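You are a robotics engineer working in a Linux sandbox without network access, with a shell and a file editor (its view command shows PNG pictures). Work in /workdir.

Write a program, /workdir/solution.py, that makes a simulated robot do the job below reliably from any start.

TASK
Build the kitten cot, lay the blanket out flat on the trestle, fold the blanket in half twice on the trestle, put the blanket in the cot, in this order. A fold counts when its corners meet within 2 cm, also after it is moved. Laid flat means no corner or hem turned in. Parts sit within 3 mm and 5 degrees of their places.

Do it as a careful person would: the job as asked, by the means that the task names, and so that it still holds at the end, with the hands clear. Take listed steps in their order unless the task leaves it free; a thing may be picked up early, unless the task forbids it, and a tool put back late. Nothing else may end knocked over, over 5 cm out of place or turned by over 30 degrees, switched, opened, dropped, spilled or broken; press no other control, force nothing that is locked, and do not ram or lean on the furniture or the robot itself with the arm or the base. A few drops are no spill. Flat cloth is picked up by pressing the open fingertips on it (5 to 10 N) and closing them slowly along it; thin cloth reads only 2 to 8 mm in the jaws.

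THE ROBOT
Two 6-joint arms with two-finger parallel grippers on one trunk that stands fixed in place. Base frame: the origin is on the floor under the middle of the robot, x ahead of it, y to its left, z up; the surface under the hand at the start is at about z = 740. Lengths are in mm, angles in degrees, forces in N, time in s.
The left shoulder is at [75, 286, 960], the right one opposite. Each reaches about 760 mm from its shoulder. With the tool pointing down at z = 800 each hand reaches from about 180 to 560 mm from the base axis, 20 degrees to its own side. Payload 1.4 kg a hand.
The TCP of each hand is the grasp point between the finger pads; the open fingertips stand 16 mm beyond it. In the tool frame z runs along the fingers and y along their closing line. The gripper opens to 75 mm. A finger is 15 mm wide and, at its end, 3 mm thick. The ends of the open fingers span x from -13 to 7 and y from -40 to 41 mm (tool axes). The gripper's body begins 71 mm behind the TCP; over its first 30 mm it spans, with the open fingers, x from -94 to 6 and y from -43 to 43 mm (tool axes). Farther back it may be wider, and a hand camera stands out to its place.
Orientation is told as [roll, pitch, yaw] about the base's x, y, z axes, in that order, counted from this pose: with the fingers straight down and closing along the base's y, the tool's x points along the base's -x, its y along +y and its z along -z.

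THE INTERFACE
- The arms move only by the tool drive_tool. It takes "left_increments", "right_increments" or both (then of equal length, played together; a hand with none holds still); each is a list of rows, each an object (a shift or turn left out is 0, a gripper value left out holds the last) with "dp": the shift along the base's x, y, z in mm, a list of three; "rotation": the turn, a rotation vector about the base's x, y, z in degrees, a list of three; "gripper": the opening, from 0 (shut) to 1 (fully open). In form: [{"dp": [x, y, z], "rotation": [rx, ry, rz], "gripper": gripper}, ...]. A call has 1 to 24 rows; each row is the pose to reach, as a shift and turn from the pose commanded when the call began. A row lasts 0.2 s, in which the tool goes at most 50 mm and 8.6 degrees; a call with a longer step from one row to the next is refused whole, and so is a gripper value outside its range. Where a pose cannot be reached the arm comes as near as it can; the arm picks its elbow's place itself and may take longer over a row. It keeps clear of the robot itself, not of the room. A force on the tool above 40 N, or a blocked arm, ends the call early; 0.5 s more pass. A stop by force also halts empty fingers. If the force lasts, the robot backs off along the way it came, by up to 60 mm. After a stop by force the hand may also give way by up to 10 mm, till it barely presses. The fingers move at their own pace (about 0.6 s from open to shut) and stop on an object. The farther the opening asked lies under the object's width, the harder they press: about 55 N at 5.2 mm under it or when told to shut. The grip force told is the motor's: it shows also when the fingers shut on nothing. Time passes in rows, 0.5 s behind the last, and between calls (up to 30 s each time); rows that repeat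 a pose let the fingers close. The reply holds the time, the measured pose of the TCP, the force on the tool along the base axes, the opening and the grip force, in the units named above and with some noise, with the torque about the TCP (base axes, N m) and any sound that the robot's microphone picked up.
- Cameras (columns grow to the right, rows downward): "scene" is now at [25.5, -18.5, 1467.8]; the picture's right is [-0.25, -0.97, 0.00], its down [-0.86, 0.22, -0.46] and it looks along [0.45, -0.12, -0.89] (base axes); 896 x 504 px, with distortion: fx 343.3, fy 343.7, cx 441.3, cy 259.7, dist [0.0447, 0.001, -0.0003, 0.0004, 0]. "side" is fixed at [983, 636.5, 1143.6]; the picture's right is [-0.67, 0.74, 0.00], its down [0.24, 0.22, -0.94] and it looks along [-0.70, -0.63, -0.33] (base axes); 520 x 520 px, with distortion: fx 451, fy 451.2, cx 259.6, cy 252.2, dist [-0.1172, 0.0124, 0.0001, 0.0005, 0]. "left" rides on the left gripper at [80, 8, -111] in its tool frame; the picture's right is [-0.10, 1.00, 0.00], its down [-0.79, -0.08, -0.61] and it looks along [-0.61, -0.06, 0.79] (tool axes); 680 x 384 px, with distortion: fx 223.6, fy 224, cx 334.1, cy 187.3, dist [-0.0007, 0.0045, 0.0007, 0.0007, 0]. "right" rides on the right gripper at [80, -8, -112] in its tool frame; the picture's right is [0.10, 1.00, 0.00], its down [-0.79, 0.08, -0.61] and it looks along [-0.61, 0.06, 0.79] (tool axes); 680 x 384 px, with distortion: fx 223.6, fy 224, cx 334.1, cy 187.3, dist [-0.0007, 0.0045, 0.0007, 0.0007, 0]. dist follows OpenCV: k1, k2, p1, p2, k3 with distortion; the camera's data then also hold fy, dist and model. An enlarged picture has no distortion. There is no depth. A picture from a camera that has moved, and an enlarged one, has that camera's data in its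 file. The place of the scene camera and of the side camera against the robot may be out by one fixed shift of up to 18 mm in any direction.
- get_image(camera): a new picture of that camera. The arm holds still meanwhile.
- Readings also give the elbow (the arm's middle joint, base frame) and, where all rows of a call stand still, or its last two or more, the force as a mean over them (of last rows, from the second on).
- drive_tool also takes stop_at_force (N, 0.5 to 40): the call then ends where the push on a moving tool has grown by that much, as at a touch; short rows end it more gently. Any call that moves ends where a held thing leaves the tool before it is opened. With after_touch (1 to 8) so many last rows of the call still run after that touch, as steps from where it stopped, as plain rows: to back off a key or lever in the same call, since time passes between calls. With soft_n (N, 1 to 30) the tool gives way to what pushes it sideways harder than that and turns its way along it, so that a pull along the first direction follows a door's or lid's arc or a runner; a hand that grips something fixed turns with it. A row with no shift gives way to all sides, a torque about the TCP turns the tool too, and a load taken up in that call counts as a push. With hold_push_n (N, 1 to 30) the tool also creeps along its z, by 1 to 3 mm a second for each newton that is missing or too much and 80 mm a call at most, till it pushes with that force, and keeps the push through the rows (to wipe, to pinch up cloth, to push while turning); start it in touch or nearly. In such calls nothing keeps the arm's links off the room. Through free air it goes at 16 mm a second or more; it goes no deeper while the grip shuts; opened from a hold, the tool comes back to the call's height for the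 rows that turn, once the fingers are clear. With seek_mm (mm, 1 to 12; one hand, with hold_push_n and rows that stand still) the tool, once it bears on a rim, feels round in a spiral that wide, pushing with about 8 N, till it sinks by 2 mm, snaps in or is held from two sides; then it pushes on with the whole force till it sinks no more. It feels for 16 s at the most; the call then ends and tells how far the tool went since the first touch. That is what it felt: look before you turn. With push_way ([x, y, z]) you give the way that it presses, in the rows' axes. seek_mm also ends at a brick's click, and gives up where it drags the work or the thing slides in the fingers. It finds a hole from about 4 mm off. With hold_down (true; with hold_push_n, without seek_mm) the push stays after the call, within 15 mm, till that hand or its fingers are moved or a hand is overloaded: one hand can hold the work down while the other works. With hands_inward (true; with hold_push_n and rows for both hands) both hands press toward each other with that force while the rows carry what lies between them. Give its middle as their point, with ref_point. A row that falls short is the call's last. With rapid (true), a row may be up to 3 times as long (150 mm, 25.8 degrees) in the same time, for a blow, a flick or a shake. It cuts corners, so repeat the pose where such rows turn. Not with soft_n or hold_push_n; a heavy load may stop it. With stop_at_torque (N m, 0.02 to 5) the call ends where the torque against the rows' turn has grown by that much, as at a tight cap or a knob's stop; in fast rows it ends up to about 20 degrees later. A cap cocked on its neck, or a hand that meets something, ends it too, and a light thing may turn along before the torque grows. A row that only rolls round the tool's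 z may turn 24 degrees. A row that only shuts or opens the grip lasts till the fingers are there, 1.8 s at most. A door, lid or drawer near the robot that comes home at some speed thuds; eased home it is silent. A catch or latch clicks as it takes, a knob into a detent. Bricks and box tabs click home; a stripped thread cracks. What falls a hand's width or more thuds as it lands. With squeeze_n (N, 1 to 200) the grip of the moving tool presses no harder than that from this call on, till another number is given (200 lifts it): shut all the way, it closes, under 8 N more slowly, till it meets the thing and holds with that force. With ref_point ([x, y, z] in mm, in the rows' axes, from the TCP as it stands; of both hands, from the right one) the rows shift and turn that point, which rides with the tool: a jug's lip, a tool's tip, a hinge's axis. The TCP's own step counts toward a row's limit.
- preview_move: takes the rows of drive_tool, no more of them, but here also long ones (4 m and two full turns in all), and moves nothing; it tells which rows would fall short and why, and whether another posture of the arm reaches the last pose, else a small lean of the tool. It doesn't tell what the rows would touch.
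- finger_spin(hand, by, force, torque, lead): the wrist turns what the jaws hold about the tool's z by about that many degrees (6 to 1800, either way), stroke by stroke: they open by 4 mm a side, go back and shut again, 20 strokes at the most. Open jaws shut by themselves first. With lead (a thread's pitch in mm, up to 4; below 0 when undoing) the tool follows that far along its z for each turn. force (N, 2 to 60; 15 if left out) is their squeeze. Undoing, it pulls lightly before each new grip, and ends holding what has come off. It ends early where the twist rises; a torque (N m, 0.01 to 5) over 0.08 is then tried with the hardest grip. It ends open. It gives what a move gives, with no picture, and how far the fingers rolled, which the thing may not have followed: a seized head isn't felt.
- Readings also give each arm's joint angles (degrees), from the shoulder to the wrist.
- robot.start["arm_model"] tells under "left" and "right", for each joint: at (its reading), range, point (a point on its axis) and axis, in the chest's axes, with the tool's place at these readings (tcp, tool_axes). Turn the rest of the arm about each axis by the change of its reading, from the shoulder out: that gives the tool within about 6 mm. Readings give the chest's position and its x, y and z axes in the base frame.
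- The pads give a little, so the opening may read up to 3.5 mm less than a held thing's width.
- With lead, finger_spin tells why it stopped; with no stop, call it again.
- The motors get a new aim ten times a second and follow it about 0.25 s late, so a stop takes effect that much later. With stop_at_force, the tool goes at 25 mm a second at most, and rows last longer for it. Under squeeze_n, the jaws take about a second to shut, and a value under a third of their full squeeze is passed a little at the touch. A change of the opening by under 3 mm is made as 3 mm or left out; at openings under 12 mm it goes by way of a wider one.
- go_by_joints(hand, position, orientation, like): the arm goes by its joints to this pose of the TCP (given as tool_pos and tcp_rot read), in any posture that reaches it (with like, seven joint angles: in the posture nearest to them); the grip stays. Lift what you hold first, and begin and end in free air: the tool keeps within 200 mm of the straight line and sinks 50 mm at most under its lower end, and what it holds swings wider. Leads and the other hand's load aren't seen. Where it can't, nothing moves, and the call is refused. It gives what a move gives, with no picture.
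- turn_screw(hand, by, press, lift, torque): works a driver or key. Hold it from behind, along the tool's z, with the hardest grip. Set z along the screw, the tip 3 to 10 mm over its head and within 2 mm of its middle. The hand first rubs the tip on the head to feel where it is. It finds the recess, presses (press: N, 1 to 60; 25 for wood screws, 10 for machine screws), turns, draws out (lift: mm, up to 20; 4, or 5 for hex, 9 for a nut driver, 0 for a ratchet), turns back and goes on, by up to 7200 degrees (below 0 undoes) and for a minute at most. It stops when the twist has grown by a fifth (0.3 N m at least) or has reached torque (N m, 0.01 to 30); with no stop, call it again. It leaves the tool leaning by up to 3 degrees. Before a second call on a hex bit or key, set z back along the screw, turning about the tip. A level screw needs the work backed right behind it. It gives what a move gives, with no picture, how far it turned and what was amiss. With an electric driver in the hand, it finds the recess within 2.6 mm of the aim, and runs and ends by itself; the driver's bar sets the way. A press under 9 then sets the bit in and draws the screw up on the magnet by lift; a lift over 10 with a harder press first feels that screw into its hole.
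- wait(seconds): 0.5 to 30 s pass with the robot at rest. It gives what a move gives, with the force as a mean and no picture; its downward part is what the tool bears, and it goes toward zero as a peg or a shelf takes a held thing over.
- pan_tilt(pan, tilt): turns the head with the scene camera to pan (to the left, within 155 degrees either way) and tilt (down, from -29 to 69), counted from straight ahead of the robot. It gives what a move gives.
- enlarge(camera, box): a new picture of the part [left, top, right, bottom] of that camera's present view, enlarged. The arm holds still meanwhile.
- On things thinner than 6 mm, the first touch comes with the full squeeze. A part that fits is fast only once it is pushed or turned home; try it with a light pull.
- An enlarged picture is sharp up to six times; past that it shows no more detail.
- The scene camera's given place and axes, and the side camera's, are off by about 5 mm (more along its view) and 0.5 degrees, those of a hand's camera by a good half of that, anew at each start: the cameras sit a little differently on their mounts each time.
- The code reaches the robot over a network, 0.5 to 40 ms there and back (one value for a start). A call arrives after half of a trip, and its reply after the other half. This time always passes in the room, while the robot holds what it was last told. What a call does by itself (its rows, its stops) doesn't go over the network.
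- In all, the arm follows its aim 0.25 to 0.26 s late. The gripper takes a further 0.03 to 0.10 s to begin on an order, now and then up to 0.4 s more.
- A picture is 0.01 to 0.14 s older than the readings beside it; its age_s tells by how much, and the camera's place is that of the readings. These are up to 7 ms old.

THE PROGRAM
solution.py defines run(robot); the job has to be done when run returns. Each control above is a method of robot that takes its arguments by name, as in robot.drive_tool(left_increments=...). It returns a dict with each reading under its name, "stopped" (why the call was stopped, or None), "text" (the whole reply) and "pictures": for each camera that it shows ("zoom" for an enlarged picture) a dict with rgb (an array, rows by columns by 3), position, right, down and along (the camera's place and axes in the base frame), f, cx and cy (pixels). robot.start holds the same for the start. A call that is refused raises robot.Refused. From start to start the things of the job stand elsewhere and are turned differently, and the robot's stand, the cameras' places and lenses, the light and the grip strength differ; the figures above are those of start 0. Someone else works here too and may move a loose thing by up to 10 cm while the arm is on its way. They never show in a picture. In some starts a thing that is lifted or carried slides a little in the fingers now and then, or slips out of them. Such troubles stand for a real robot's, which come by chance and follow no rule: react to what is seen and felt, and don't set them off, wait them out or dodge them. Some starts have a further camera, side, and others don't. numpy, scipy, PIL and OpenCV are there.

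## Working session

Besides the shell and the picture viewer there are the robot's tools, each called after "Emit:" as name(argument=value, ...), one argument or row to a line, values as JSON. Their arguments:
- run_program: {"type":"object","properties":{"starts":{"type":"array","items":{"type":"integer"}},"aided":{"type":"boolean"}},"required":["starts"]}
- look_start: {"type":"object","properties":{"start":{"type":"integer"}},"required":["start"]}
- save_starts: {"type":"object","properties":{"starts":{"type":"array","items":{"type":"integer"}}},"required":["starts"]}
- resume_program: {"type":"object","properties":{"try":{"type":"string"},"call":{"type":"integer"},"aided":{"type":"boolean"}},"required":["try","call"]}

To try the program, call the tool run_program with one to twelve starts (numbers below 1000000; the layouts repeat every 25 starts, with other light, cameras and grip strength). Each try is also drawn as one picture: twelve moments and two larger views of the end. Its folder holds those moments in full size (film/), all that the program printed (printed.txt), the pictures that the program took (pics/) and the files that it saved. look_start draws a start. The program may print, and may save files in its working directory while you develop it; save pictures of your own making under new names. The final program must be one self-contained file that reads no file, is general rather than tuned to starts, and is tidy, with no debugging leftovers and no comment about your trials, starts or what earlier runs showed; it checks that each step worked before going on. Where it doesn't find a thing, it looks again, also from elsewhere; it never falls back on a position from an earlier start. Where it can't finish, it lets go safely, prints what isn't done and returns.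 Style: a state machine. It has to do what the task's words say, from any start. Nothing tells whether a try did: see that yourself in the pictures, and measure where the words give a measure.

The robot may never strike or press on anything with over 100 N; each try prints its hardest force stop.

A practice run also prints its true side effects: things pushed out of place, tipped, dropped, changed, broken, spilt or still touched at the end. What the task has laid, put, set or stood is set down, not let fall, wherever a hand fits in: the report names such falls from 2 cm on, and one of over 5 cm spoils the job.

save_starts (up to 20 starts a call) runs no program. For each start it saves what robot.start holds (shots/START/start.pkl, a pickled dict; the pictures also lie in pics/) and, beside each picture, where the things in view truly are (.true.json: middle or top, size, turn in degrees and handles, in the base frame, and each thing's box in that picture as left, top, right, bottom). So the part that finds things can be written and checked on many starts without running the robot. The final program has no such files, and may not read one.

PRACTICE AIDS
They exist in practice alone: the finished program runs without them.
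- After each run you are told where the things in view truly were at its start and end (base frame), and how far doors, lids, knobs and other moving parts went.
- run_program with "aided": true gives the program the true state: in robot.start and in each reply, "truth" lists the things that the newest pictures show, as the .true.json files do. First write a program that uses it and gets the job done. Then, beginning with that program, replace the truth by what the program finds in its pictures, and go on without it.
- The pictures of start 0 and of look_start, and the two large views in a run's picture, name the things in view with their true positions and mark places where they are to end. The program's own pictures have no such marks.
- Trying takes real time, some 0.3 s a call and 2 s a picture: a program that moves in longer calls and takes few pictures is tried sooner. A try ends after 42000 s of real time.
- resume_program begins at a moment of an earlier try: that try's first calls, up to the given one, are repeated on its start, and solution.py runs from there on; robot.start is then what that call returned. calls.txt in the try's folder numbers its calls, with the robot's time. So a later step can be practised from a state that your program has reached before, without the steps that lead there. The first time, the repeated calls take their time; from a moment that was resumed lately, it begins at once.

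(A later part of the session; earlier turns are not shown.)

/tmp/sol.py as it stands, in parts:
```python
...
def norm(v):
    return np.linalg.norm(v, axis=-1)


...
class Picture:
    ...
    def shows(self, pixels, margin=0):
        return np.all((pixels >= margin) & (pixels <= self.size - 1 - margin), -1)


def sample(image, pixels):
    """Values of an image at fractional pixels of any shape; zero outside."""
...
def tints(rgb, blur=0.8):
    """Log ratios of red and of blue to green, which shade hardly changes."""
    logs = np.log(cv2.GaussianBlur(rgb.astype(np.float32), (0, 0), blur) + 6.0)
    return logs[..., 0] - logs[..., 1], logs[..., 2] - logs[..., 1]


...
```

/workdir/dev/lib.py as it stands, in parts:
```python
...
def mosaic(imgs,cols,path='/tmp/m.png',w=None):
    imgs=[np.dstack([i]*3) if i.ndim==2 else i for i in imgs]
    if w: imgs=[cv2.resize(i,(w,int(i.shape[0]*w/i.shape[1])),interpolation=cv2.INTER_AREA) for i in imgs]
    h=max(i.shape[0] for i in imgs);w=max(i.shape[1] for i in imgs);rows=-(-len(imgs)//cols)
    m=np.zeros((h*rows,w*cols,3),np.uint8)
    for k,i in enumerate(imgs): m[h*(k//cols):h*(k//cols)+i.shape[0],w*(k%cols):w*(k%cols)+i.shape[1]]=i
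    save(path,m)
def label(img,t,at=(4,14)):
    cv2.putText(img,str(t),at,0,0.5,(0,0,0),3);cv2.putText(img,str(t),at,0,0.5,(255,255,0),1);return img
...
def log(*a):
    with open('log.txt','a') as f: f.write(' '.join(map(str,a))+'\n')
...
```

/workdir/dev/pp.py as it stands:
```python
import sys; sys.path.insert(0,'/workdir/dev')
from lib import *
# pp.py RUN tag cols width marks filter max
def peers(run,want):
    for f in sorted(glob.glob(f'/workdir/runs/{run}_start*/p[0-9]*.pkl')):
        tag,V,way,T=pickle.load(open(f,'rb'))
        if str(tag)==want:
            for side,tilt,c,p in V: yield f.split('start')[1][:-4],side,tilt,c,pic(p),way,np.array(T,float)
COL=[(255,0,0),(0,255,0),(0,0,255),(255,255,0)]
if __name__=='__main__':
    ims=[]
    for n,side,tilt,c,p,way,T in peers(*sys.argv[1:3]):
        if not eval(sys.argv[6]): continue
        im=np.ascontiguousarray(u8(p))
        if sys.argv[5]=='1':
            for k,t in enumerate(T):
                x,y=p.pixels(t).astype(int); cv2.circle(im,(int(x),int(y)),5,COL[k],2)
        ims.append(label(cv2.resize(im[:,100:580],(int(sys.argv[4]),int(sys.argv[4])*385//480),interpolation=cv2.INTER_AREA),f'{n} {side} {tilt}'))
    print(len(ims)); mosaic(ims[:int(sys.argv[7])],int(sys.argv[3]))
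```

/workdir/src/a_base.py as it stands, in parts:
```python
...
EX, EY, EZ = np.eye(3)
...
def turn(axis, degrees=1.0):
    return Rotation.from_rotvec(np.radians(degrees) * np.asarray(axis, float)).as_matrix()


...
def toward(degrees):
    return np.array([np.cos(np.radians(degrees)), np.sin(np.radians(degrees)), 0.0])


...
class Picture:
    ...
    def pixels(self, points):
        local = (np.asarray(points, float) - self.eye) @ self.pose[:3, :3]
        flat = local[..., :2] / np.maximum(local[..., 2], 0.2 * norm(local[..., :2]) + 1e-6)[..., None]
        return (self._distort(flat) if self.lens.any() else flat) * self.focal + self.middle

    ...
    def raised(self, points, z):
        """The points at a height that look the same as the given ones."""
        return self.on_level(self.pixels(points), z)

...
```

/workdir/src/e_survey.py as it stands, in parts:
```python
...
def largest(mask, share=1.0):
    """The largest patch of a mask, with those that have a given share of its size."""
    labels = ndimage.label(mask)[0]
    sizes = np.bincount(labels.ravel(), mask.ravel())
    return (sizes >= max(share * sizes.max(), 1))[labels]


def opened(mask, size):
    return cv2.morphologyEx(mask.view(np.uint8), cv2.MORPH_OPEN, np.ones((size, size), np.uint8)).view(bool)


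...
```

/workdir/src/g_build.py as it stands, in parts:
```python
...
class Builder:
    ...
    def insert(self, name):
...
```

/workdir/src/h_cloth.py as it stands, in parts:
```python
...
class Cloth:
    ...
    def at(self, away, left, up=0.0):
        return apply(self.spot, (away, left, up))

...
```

View /tmp/m.png

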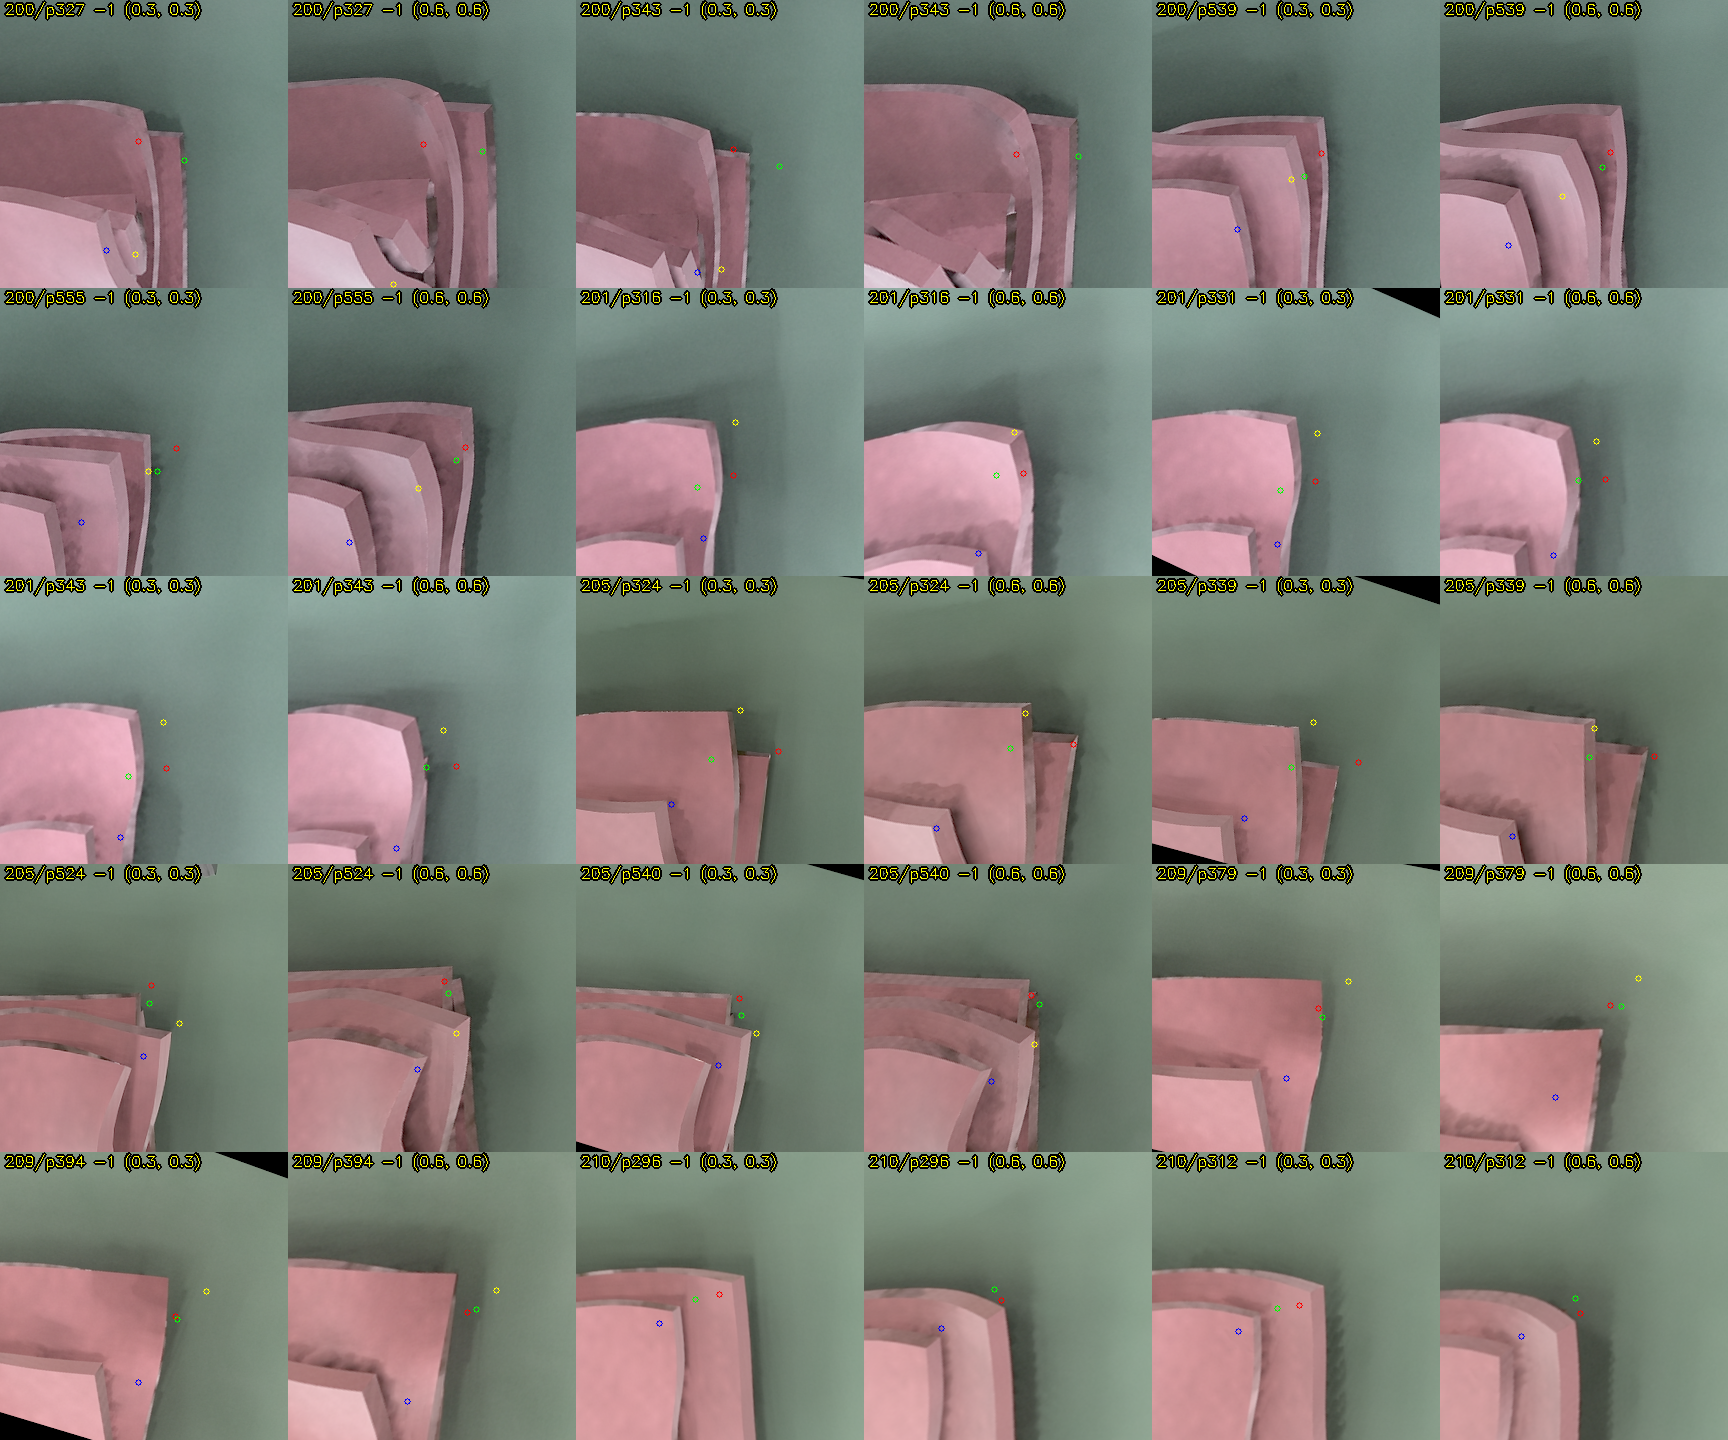

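```bash
cd /workdir && grep -n "^def colour_masks" -A22 src/*.py | cut -d- -f3- | cut -c1-200; grep -n "^class Picture" -A48 src/a_base.py | grep -n "def \|\"\"\"" ; grep -n "^def sample" -A8 src/a_base.py;  grep -n "^def apex" -A8 src/h_cloth.py; head -22 src/a_base.py; cat > dev/det.py <<'EOF'
import sys; sys.path.insert(0,'/workdir/dev')
from pp import *
from scipy import ndimage
RES=3; LO,HI=-38,30
G=np.arange(LO*RES,HI*RES)/RES
def rectify(p,c,way,side):
    A=turn(EZ,way); X,Y=np.meshgrid(G,G); pts=c+X[...,None]*A[:,0]*(-side)+Y[...,None]*A[:,1]*1
    return pts
def grid(c,inward):
    X,Y=np.meshgrid(G,G); return c+X[...,None]*toward(inward+135)+Y[...,None]*toward(inward-135)
def ray(angle,near,far):
    k=np.zeros((2*far*RES+1,)*2,np.float32); t=np.linspace(near,far,200)*RES
    np.add.at(k,tuple(np.round(far*RES+t*toward(angle)[1::-1,None]).astype(int)),1/200); return k
D=dict(g0=0.006,along=2,far=13,thr=0.5,wide=2.5,near=0.5)
def hems(shade,cloth):
    """edges that run from each pixel toward -x"""
    step=ndimage.gaussian_filter1d(shade,0.8,0,1)-ndimage.gaussian_filter1d(shade,D['wide'],0,1)
    inner=np.roll(cloth,3,0); out=[]
    for a in range(148,213,8):
        e=np.abs(cv2.filter2D(step,-1,ray(a,-D['along'],D['along'])))
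        g0=max(D['g0'],4*np.median(e[cloth>0.5]))
        e=cv2.dilate(e**2/(e**2+g0**2)*inner,np.ones((3,1)))
        out.append(np.minimum(cv2.filter2D(e,-1,ray(a,D['near'],D['far'])),cv2.filter2D(e,-1,ray(a,0,3))+0.15))
    return np.max(out,0)
def detect(p,c,inward):
    pts=grid(c,inward); px=p.pixels(pts.reshape(-1,3)).reshape(len(G),len(G),2).astype(np.float32)
    rgb=cv2.remap(p.rgb,px[...,0],px[...,1],cv2.INTER_LINEAR,borderMode=cv2.BORDER_REPLICATE)
    r,g,b=np.moveaxis(cv2.GaussianBlur(rgb,(0,0),1.2)+4,-1,0)
    cloth=((np.log(r/g)>0.15)&(np.log(b/g)>-0.35*np.log(r/g))).astype(np.float32)
    shade=np.log(rgb.sum(-1)+30)
    H,V=hems(shade,cloth),hems(shade.T,cloth.T).T
    return rgb,cloth,np.minimum(H,V),H,V
def project(p,c,inward,T):
    q=p.raised(T,c[2])-c; return np.c_[q@toward(inward+135),q@toward(inward-135)]
if __name__=='__main__':
    D.update(eval(os.environ.get('SET','{}'))); ims=[]
    for n,side,tilt,c,p,way,T in peers(*sys.argv[1:3]):
        if not eval(sys.argv[4]): continue
        inward=way+180+45*side
        rgb,cloth,S,H,V=detect(p,c,inward)
        im=np.ascontiguousarray(np.clip(255*(rgb/255)**0.55,0,255).astype(np.uint8))
        for k,t in enumerate(project(p,c,inward,T)): cv2.circle(im,tuple(int(v) for v in (t-LO)*RES),3,COL[k],1)
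        ims+=[label(im,f'{n} {tilt}'),(np.clip(np.dstack([H,V,(S>D['thr'])*1.]),0,1)**1.5*255).astype(np.uint8)]
    print(len(ims)); mosaic(ims[:2*int(sys.argv[5])],int(sys.argv[3]))
EOF
rm -f /tmp/m.png; python3 dev/det.py 126 COT 8 "tilt[1]<0.2" 16
```

```text
src/e_survey.py:14:def colour_masks(picture):
    red, blue = tints(picture.rgb)
    light = cv2.GaussianBlur(picture.rgb[..., 1], (0, 0), 0.8)
    green = (red < -0.11) & (blue > -0.42) & (blue < -0.04)
    level = np.median(light[green]) if green.any() else 100.0
    return {"green": green, "lawn": (red < 0) & (blue < -0.45),
            "wood": (red > 0.13) & (red < 0.5) & (blue < -0.3),
            "cloth": (red > 0.17) & (blue > -0.14) & (red + blue > 0.17),
            "white": (np.abs(red - 0.02) < 0.11) & (blue > -0.26) & (light > min(1.05 * level, 150))}


def largest(mask, share=1.0):
    """The largest patch of a mask, with those that have a given share of its size."""
    labels = ndimage.label(mask)[0]
    sizes = np.bincount(labels.ravel(), mask.ravel())
    return (sizes >= max(share * sizes.max(), 1))[labels]


def opened(mask, size):
    return cv2.morphologyEx(mask.view(np.uint8), cv2.MORPH_OPEN, np.ones((size, size), np.uint8)).view(bool)


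class Outline:
2:154-    """A picture with its camera: maps between pixels and the base frame."""
4:156-    def __init__(self, data, gains=(1.0, 1.0, 1.0), correction=np.eye(4)):
15:167-    def eye(self):
18:170-    def _distort(self, p):
26:178-    def pixels(self, points):
31:183-    def rays(self, pixels):
37:189-    def on_level(self, pixels, z):
41:193-    def raised(self, points, z):
42:194-        """The points at a height that look the same as the given ones."""
45:197-    def shows(self, pixels, margin=0):
49:201-def sample(image, pixels):
201:def sample(image, pixels):
202-    """Values of an image at fractional pixels of any shape; zero outside."""
203-    flat = np.asarray(pixels, np.float32).reshape(-1, 2)
204-    count = len(flat)
205-    flat = np.concatenate([flat, np.zeros((1024 - count % 1024, 2), np.float32)]).reshape(-1, 1024, 2)
206-    values = cv2.remap(image, flat, None, cv2.INTER_LINEAR)
207-    return values.reshape((-1,) + image.shape[2:])[:count].reshape(np.shape(pixels)[:-1] + image.shape[2:])
53:def apex(rim, inward):
54-    """The middle of the tips that stick out at a corner of an outline."""
55-    along, across, _ = (rim @ turn(EZ, inward)).T
56-    across = across[along < along.min() + 20]
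57-    return turn(EZ, inward) @ (along.min(), across.min() + np.ptp(across) / 2, TABLE_Z)
58-
59-
60-def corner_nip(point, inward, depth=44, **options):
61-    return Nip(point + depth * toward(inward), inward, depth + 14, **options)
"""Builds the kitten cot, spreads the blanket, folds it twice and lays it in the cot."""
import contextlib
import enum
import itertools

import cv2
import numpy as np
from scipy import ndimage, optimize
from scipy.spatial.transform import Rotation

HANDS = ("left", "right")
SIDE = {"left": 1.0, "right": -1.0}
OTHER = {"left": "right", "right": "left"}
EX, EY, EZ = np.eye(3)
TABLE_Z = 740.0


# ---------------------------------------------------------------- geometry

def unit(v):
    v = np.asarray(v, float)
    return v / np.maximum(np.linalg.norm(v, axis=-1, keepdims=True), 1e-12)
38
```

View /tmp/m.png

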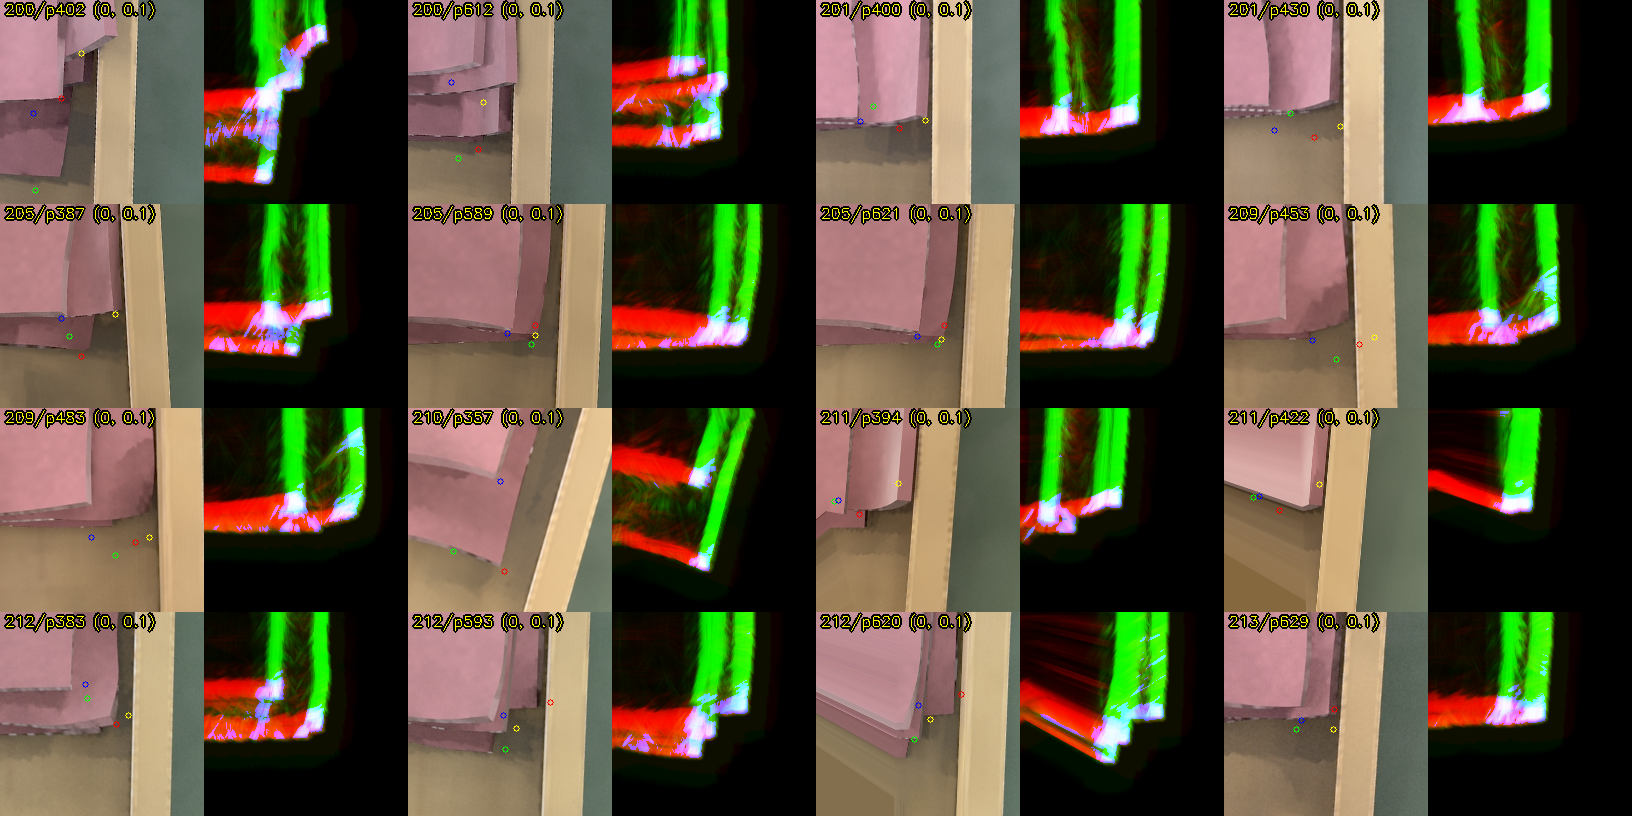

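```bash
cd /workdir && grep -n "^def tints" -A6 src/*.py | cut -d- -f3-; python3 - <<'EOF'
s=open('dev/det.py').read()
a=s.index("D=dict"); b=s.index("def detect")
s=s[:a]+'''D=dict(g0=0.004,along=1,far=12,thr=0.66,wide=2.5,near=0.5,k=4,sig=0.9)
def hems(shade,cloth):
    """edges that run from each pixel toward -x"""
    step=ndimage.gaussian_filter1d(shade,D['sig'],0,1); wide=ndimage.gaussian_filter1d(shade,D['wide'],0,1)
    inner=np.roll(cloth,3,0); out=[]
    for a in range(148,213,8):
        e,w=(np.abs(cv2.filter2D(x,-1,ray(a,-D['along'],D['along']))) for x in (step,wide))
        g0=max(D['g0'],D['k']*np.median(e[cloth>0.5]))
        e=np.clip((e-w)/g0,0,1)*(e>=cv2.dilate(e,np.ones((5,1))))
        e=cv2.dilate(e*inner,np.ones((3,1)))
        out.append(np.minimum(cv2.filter2D(e,-1,ray(a,D['near'],D['far']),borderType=0),cv2.filter2D(e,-1,ray(a,0,3))+0.2))
    return np.max(out,0)
'''+s[b:]
s=s.replace("LO,HI=-38,30","LO,HI=-46,22")
open('dev/det.py','w').write(s)
EOF
rm -f /tmp/m.png; SET="dict(k=2)" python3 dev/det.py 126 COT 8 "tilt[1]<0.2" 16; cp /tmp/m.png /tmp/m1.png;  SET="dict(k=2)" python3 dev/det.py 126 2 8 "tilt[1]<0.4" 16; python3 -c "
import cv2,numpy as np; cv2.imwrite('/tmp/m.png',np.vstack([cv2.imread('/tmp/m1.png'),cv2.imread('/tmp/m.png')]))"
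```

```text
src/b_shapes.py:57:def tints(rgb, blur=0.8):
    """Log ratios of red and of blue to green, which shade hardly changes."""
    logs = np.log(cv2.GaussianBlur(rgb.astype(np.float32), (0, 0), blur) + 6.0)
    return logs[..., 0] - logs[..., 1], logs[..., 2] - logs[..., 1]


def wooden(picture):
38
50
```

View /tmp/m.png

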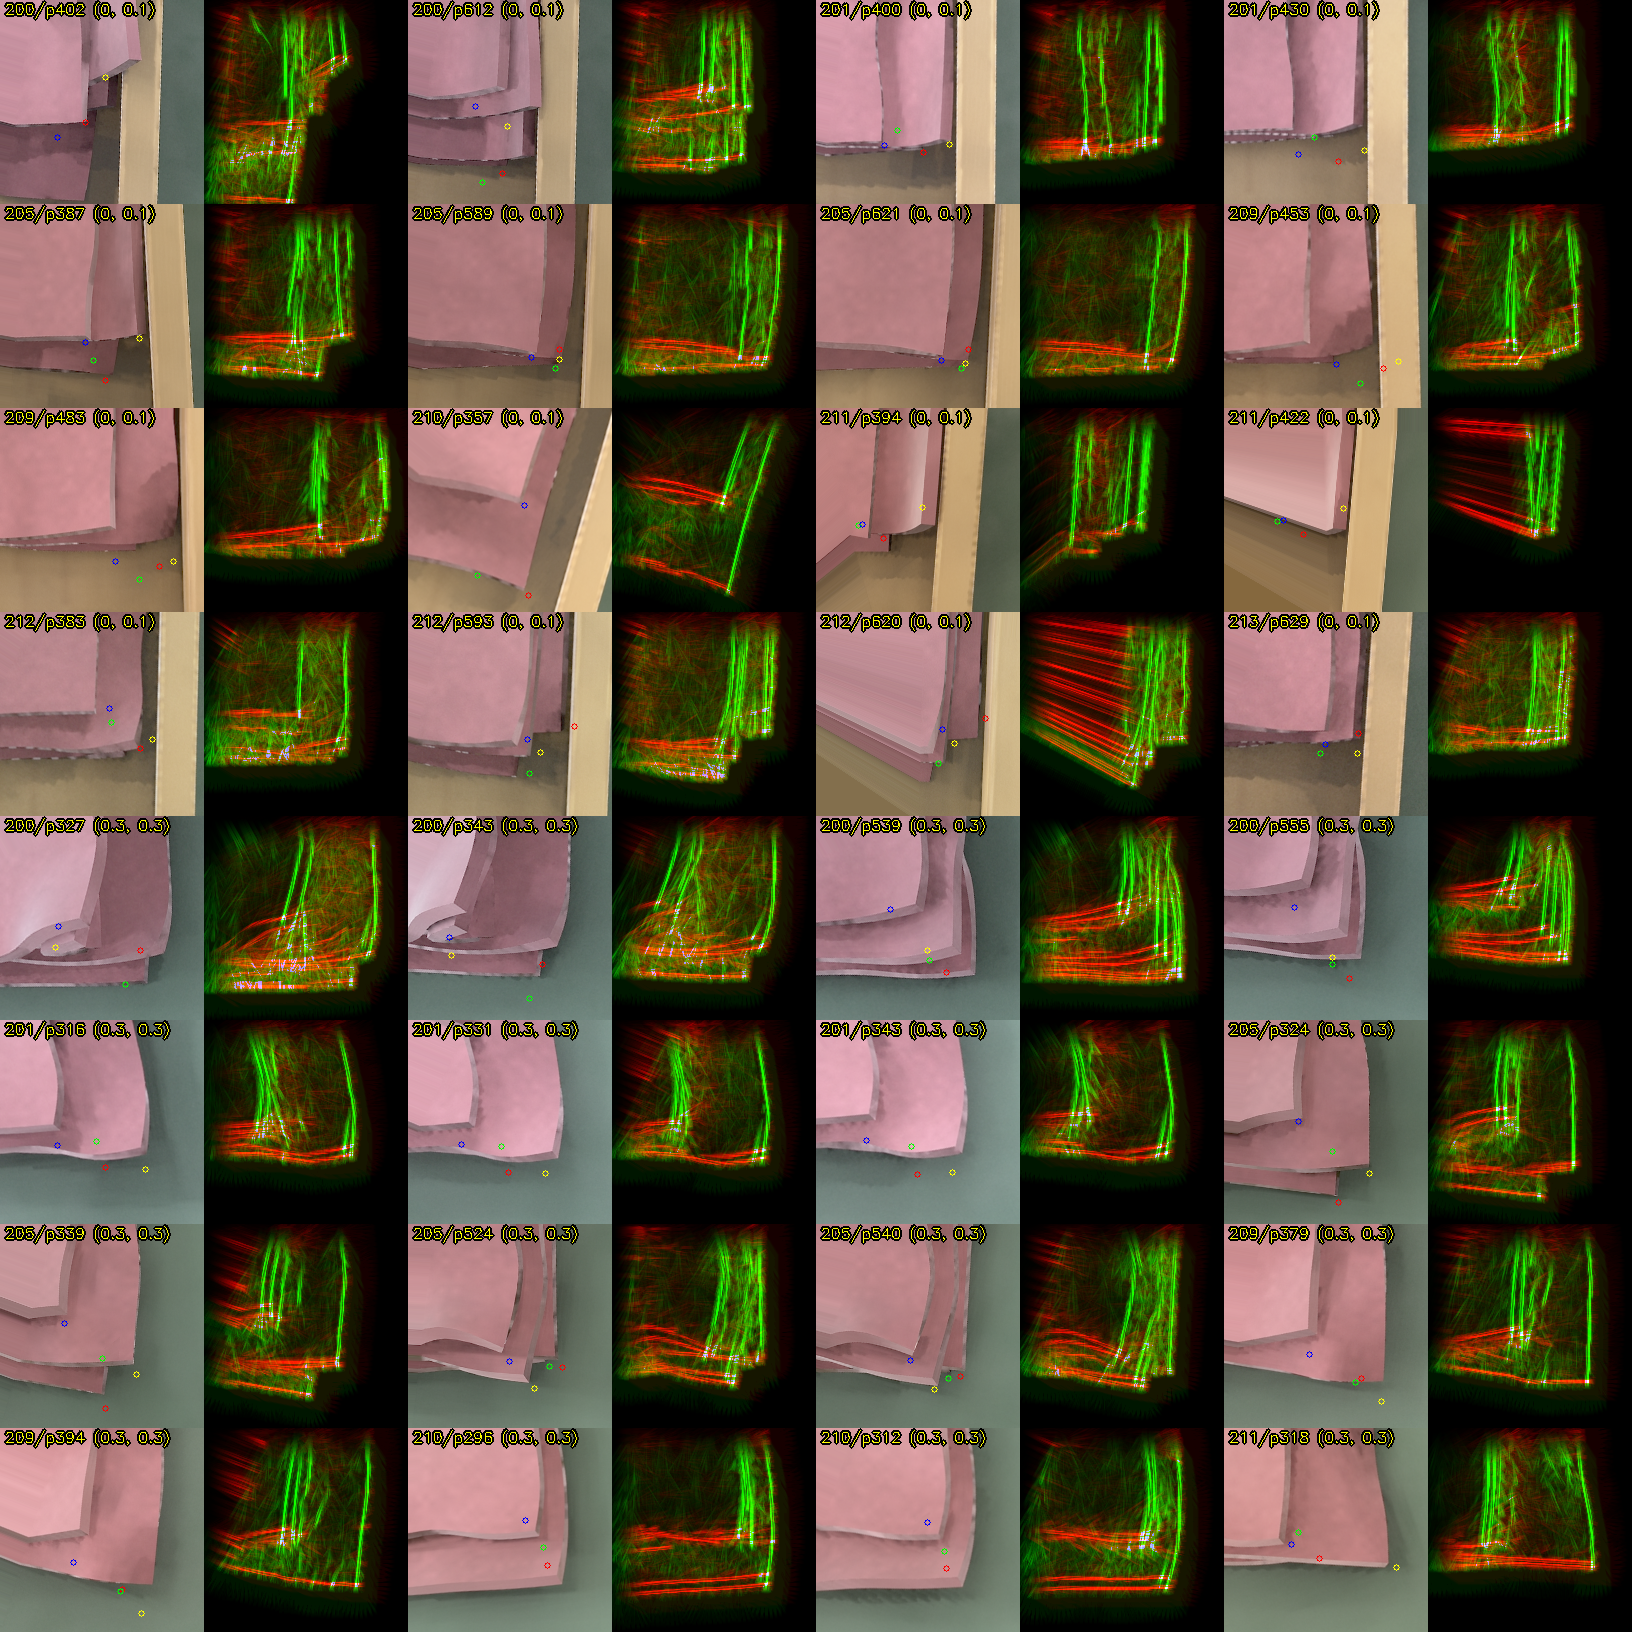

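```bash
cd /workdir && cat > dev/det.py <<'EOF'
import sys; sys.path.insert(0,'/workdir/dev')
from pp import *
from scipy import ndimage, signal
RES=3; LO,HI=-44,30
G=np.arange(LO*RES,HI*RES)/RES
D=dict(g0=0.003,k=3.5,sig=1.0,wide=3.0,op=9,prom=1.0,cl=0.2)
def detect(p,c,inward):
    X,Y=np.meshgrid(G,G); px=p.pixels(c+X[...,None]*toward(inward+135)+Y[...,None]*toward(inward-135))
    rgb=sample(cv2.GaussianBlur(p.rgb,(0,0),0.6),px); seen=p.shows(px,8)
    cloth=largest(sum(tints(rgb,2.0))>D['cl'])
    shade=np.log(rgb.sum(-1)+30)
    e=np.hypot(*np.gradient(ndimage.gaussian_filter(shade,D['sig'])-ndimage.gaussian_filter(shade,D['wide'])))
    thr=max(D['g0'],D['k']*np.percentile(e[cloth&seen],30))
    faces=opened((e<thr)&cloth&seen,D['op']); labels=ndimage.label(faces)[0]
    w=np.bincount(labels.ravel(),(faces*np.exp(-(X+Y)/8)).ravel()); top=labels==np.argmax(w)
    k=np.argmax(np.where(top,X+Y,-999)); pts=[(X.flat[k],Y.flat[k])]
    rim=max(cv2.findContours(cloth.view(np.uint8),cv2.RETR_EXTERNAL,cv2.CHAIN_APPROX_NONE)[0],key=len)[:,0]
    tips=rim[signal.find_peaks(rim.sum(1),prominence=D['prom']*RES)[0]]
    tips=tips[p.shows(px[tips[:,1],tips[:,0]],8)]
    return rgb,cloth,top,np.r_[pts,G[tips]],thr
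def project(p,c,inward,T):
    q=p.raised(T,c[2])-c; return np.c_[q@toward(inward+135),q@toward(inward-135)]
if __name__=='__main__':
    D.update(eval(os.environ.get('SET','{}'))); ims=[]
    for n,side,tilt,c,p,way,T in peers(*sys.argv[1:3]):
        if not eval(sys.argv[4]): continue
        inward=way+180+45*side
        try: rgb,cloth,top,pts,thr=detect(p,c,inward)
        except Exception as e: print(n,e); continue
        im=np.ascontiguousarray(np.clip(255*(rgb/255)**0.55,0,255).astype(np.uint8))
        for m,col in((cloth,(0,255,255)),(top,(255,255,255))): cv2.drawContours(im,cv2.findContours(m.view(np.uint8),cv2.RETR_LIST,cv2.CHAIN_APPROX_NONE)[0],-1,col,1)
        t=project(p,c,inward,T); 
        for k,q in enumerate(t): cv2.circle(im,tuple(int(v) for v in (q-LO)*RES),3,COL[k],1)
        for q in pts: cv2.drawMarker(im,tuple(int(v) for v in (q-LO)*RES),(0,0,0),cv2.MARKER_TILTED_CROSS,8,2)
        t=t[norm(t)<100]
        ims+=[label(label(im,n),f'{norm(pts[:,None]-pts).max():.0f}/{norm(t[:,None]-t).max():.0f} {thr*1000:.1f}',(4,215))]
    print(len(ims)); mosaic(ims[:int(sys.argv[5])],int(sys.argv[3]))
EOF
rm -f /tmp/m.png; python3 dev/det.py 126 COT 8 "tilt[1]<0.2" 16; cp /tmp/m.png /tmp/m1.png;   python3 dev/det.py 126 2 8 "tilt[1]<0.4" 24; cp /tmp/m.png /tmp/m2.png;   python3 dev/det.py 126 1 8 "side>0" 16; python3 -c "
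import cv2,numpy as np; cv2.imwrite('/tmp/m.png',np.vstack([cv2.imread('/tmp/m1.png'),cv2.imread('/tmp/m2.png'),cv2.imread('/tmp/m.png')]))"
```

```text
19
25
13
```

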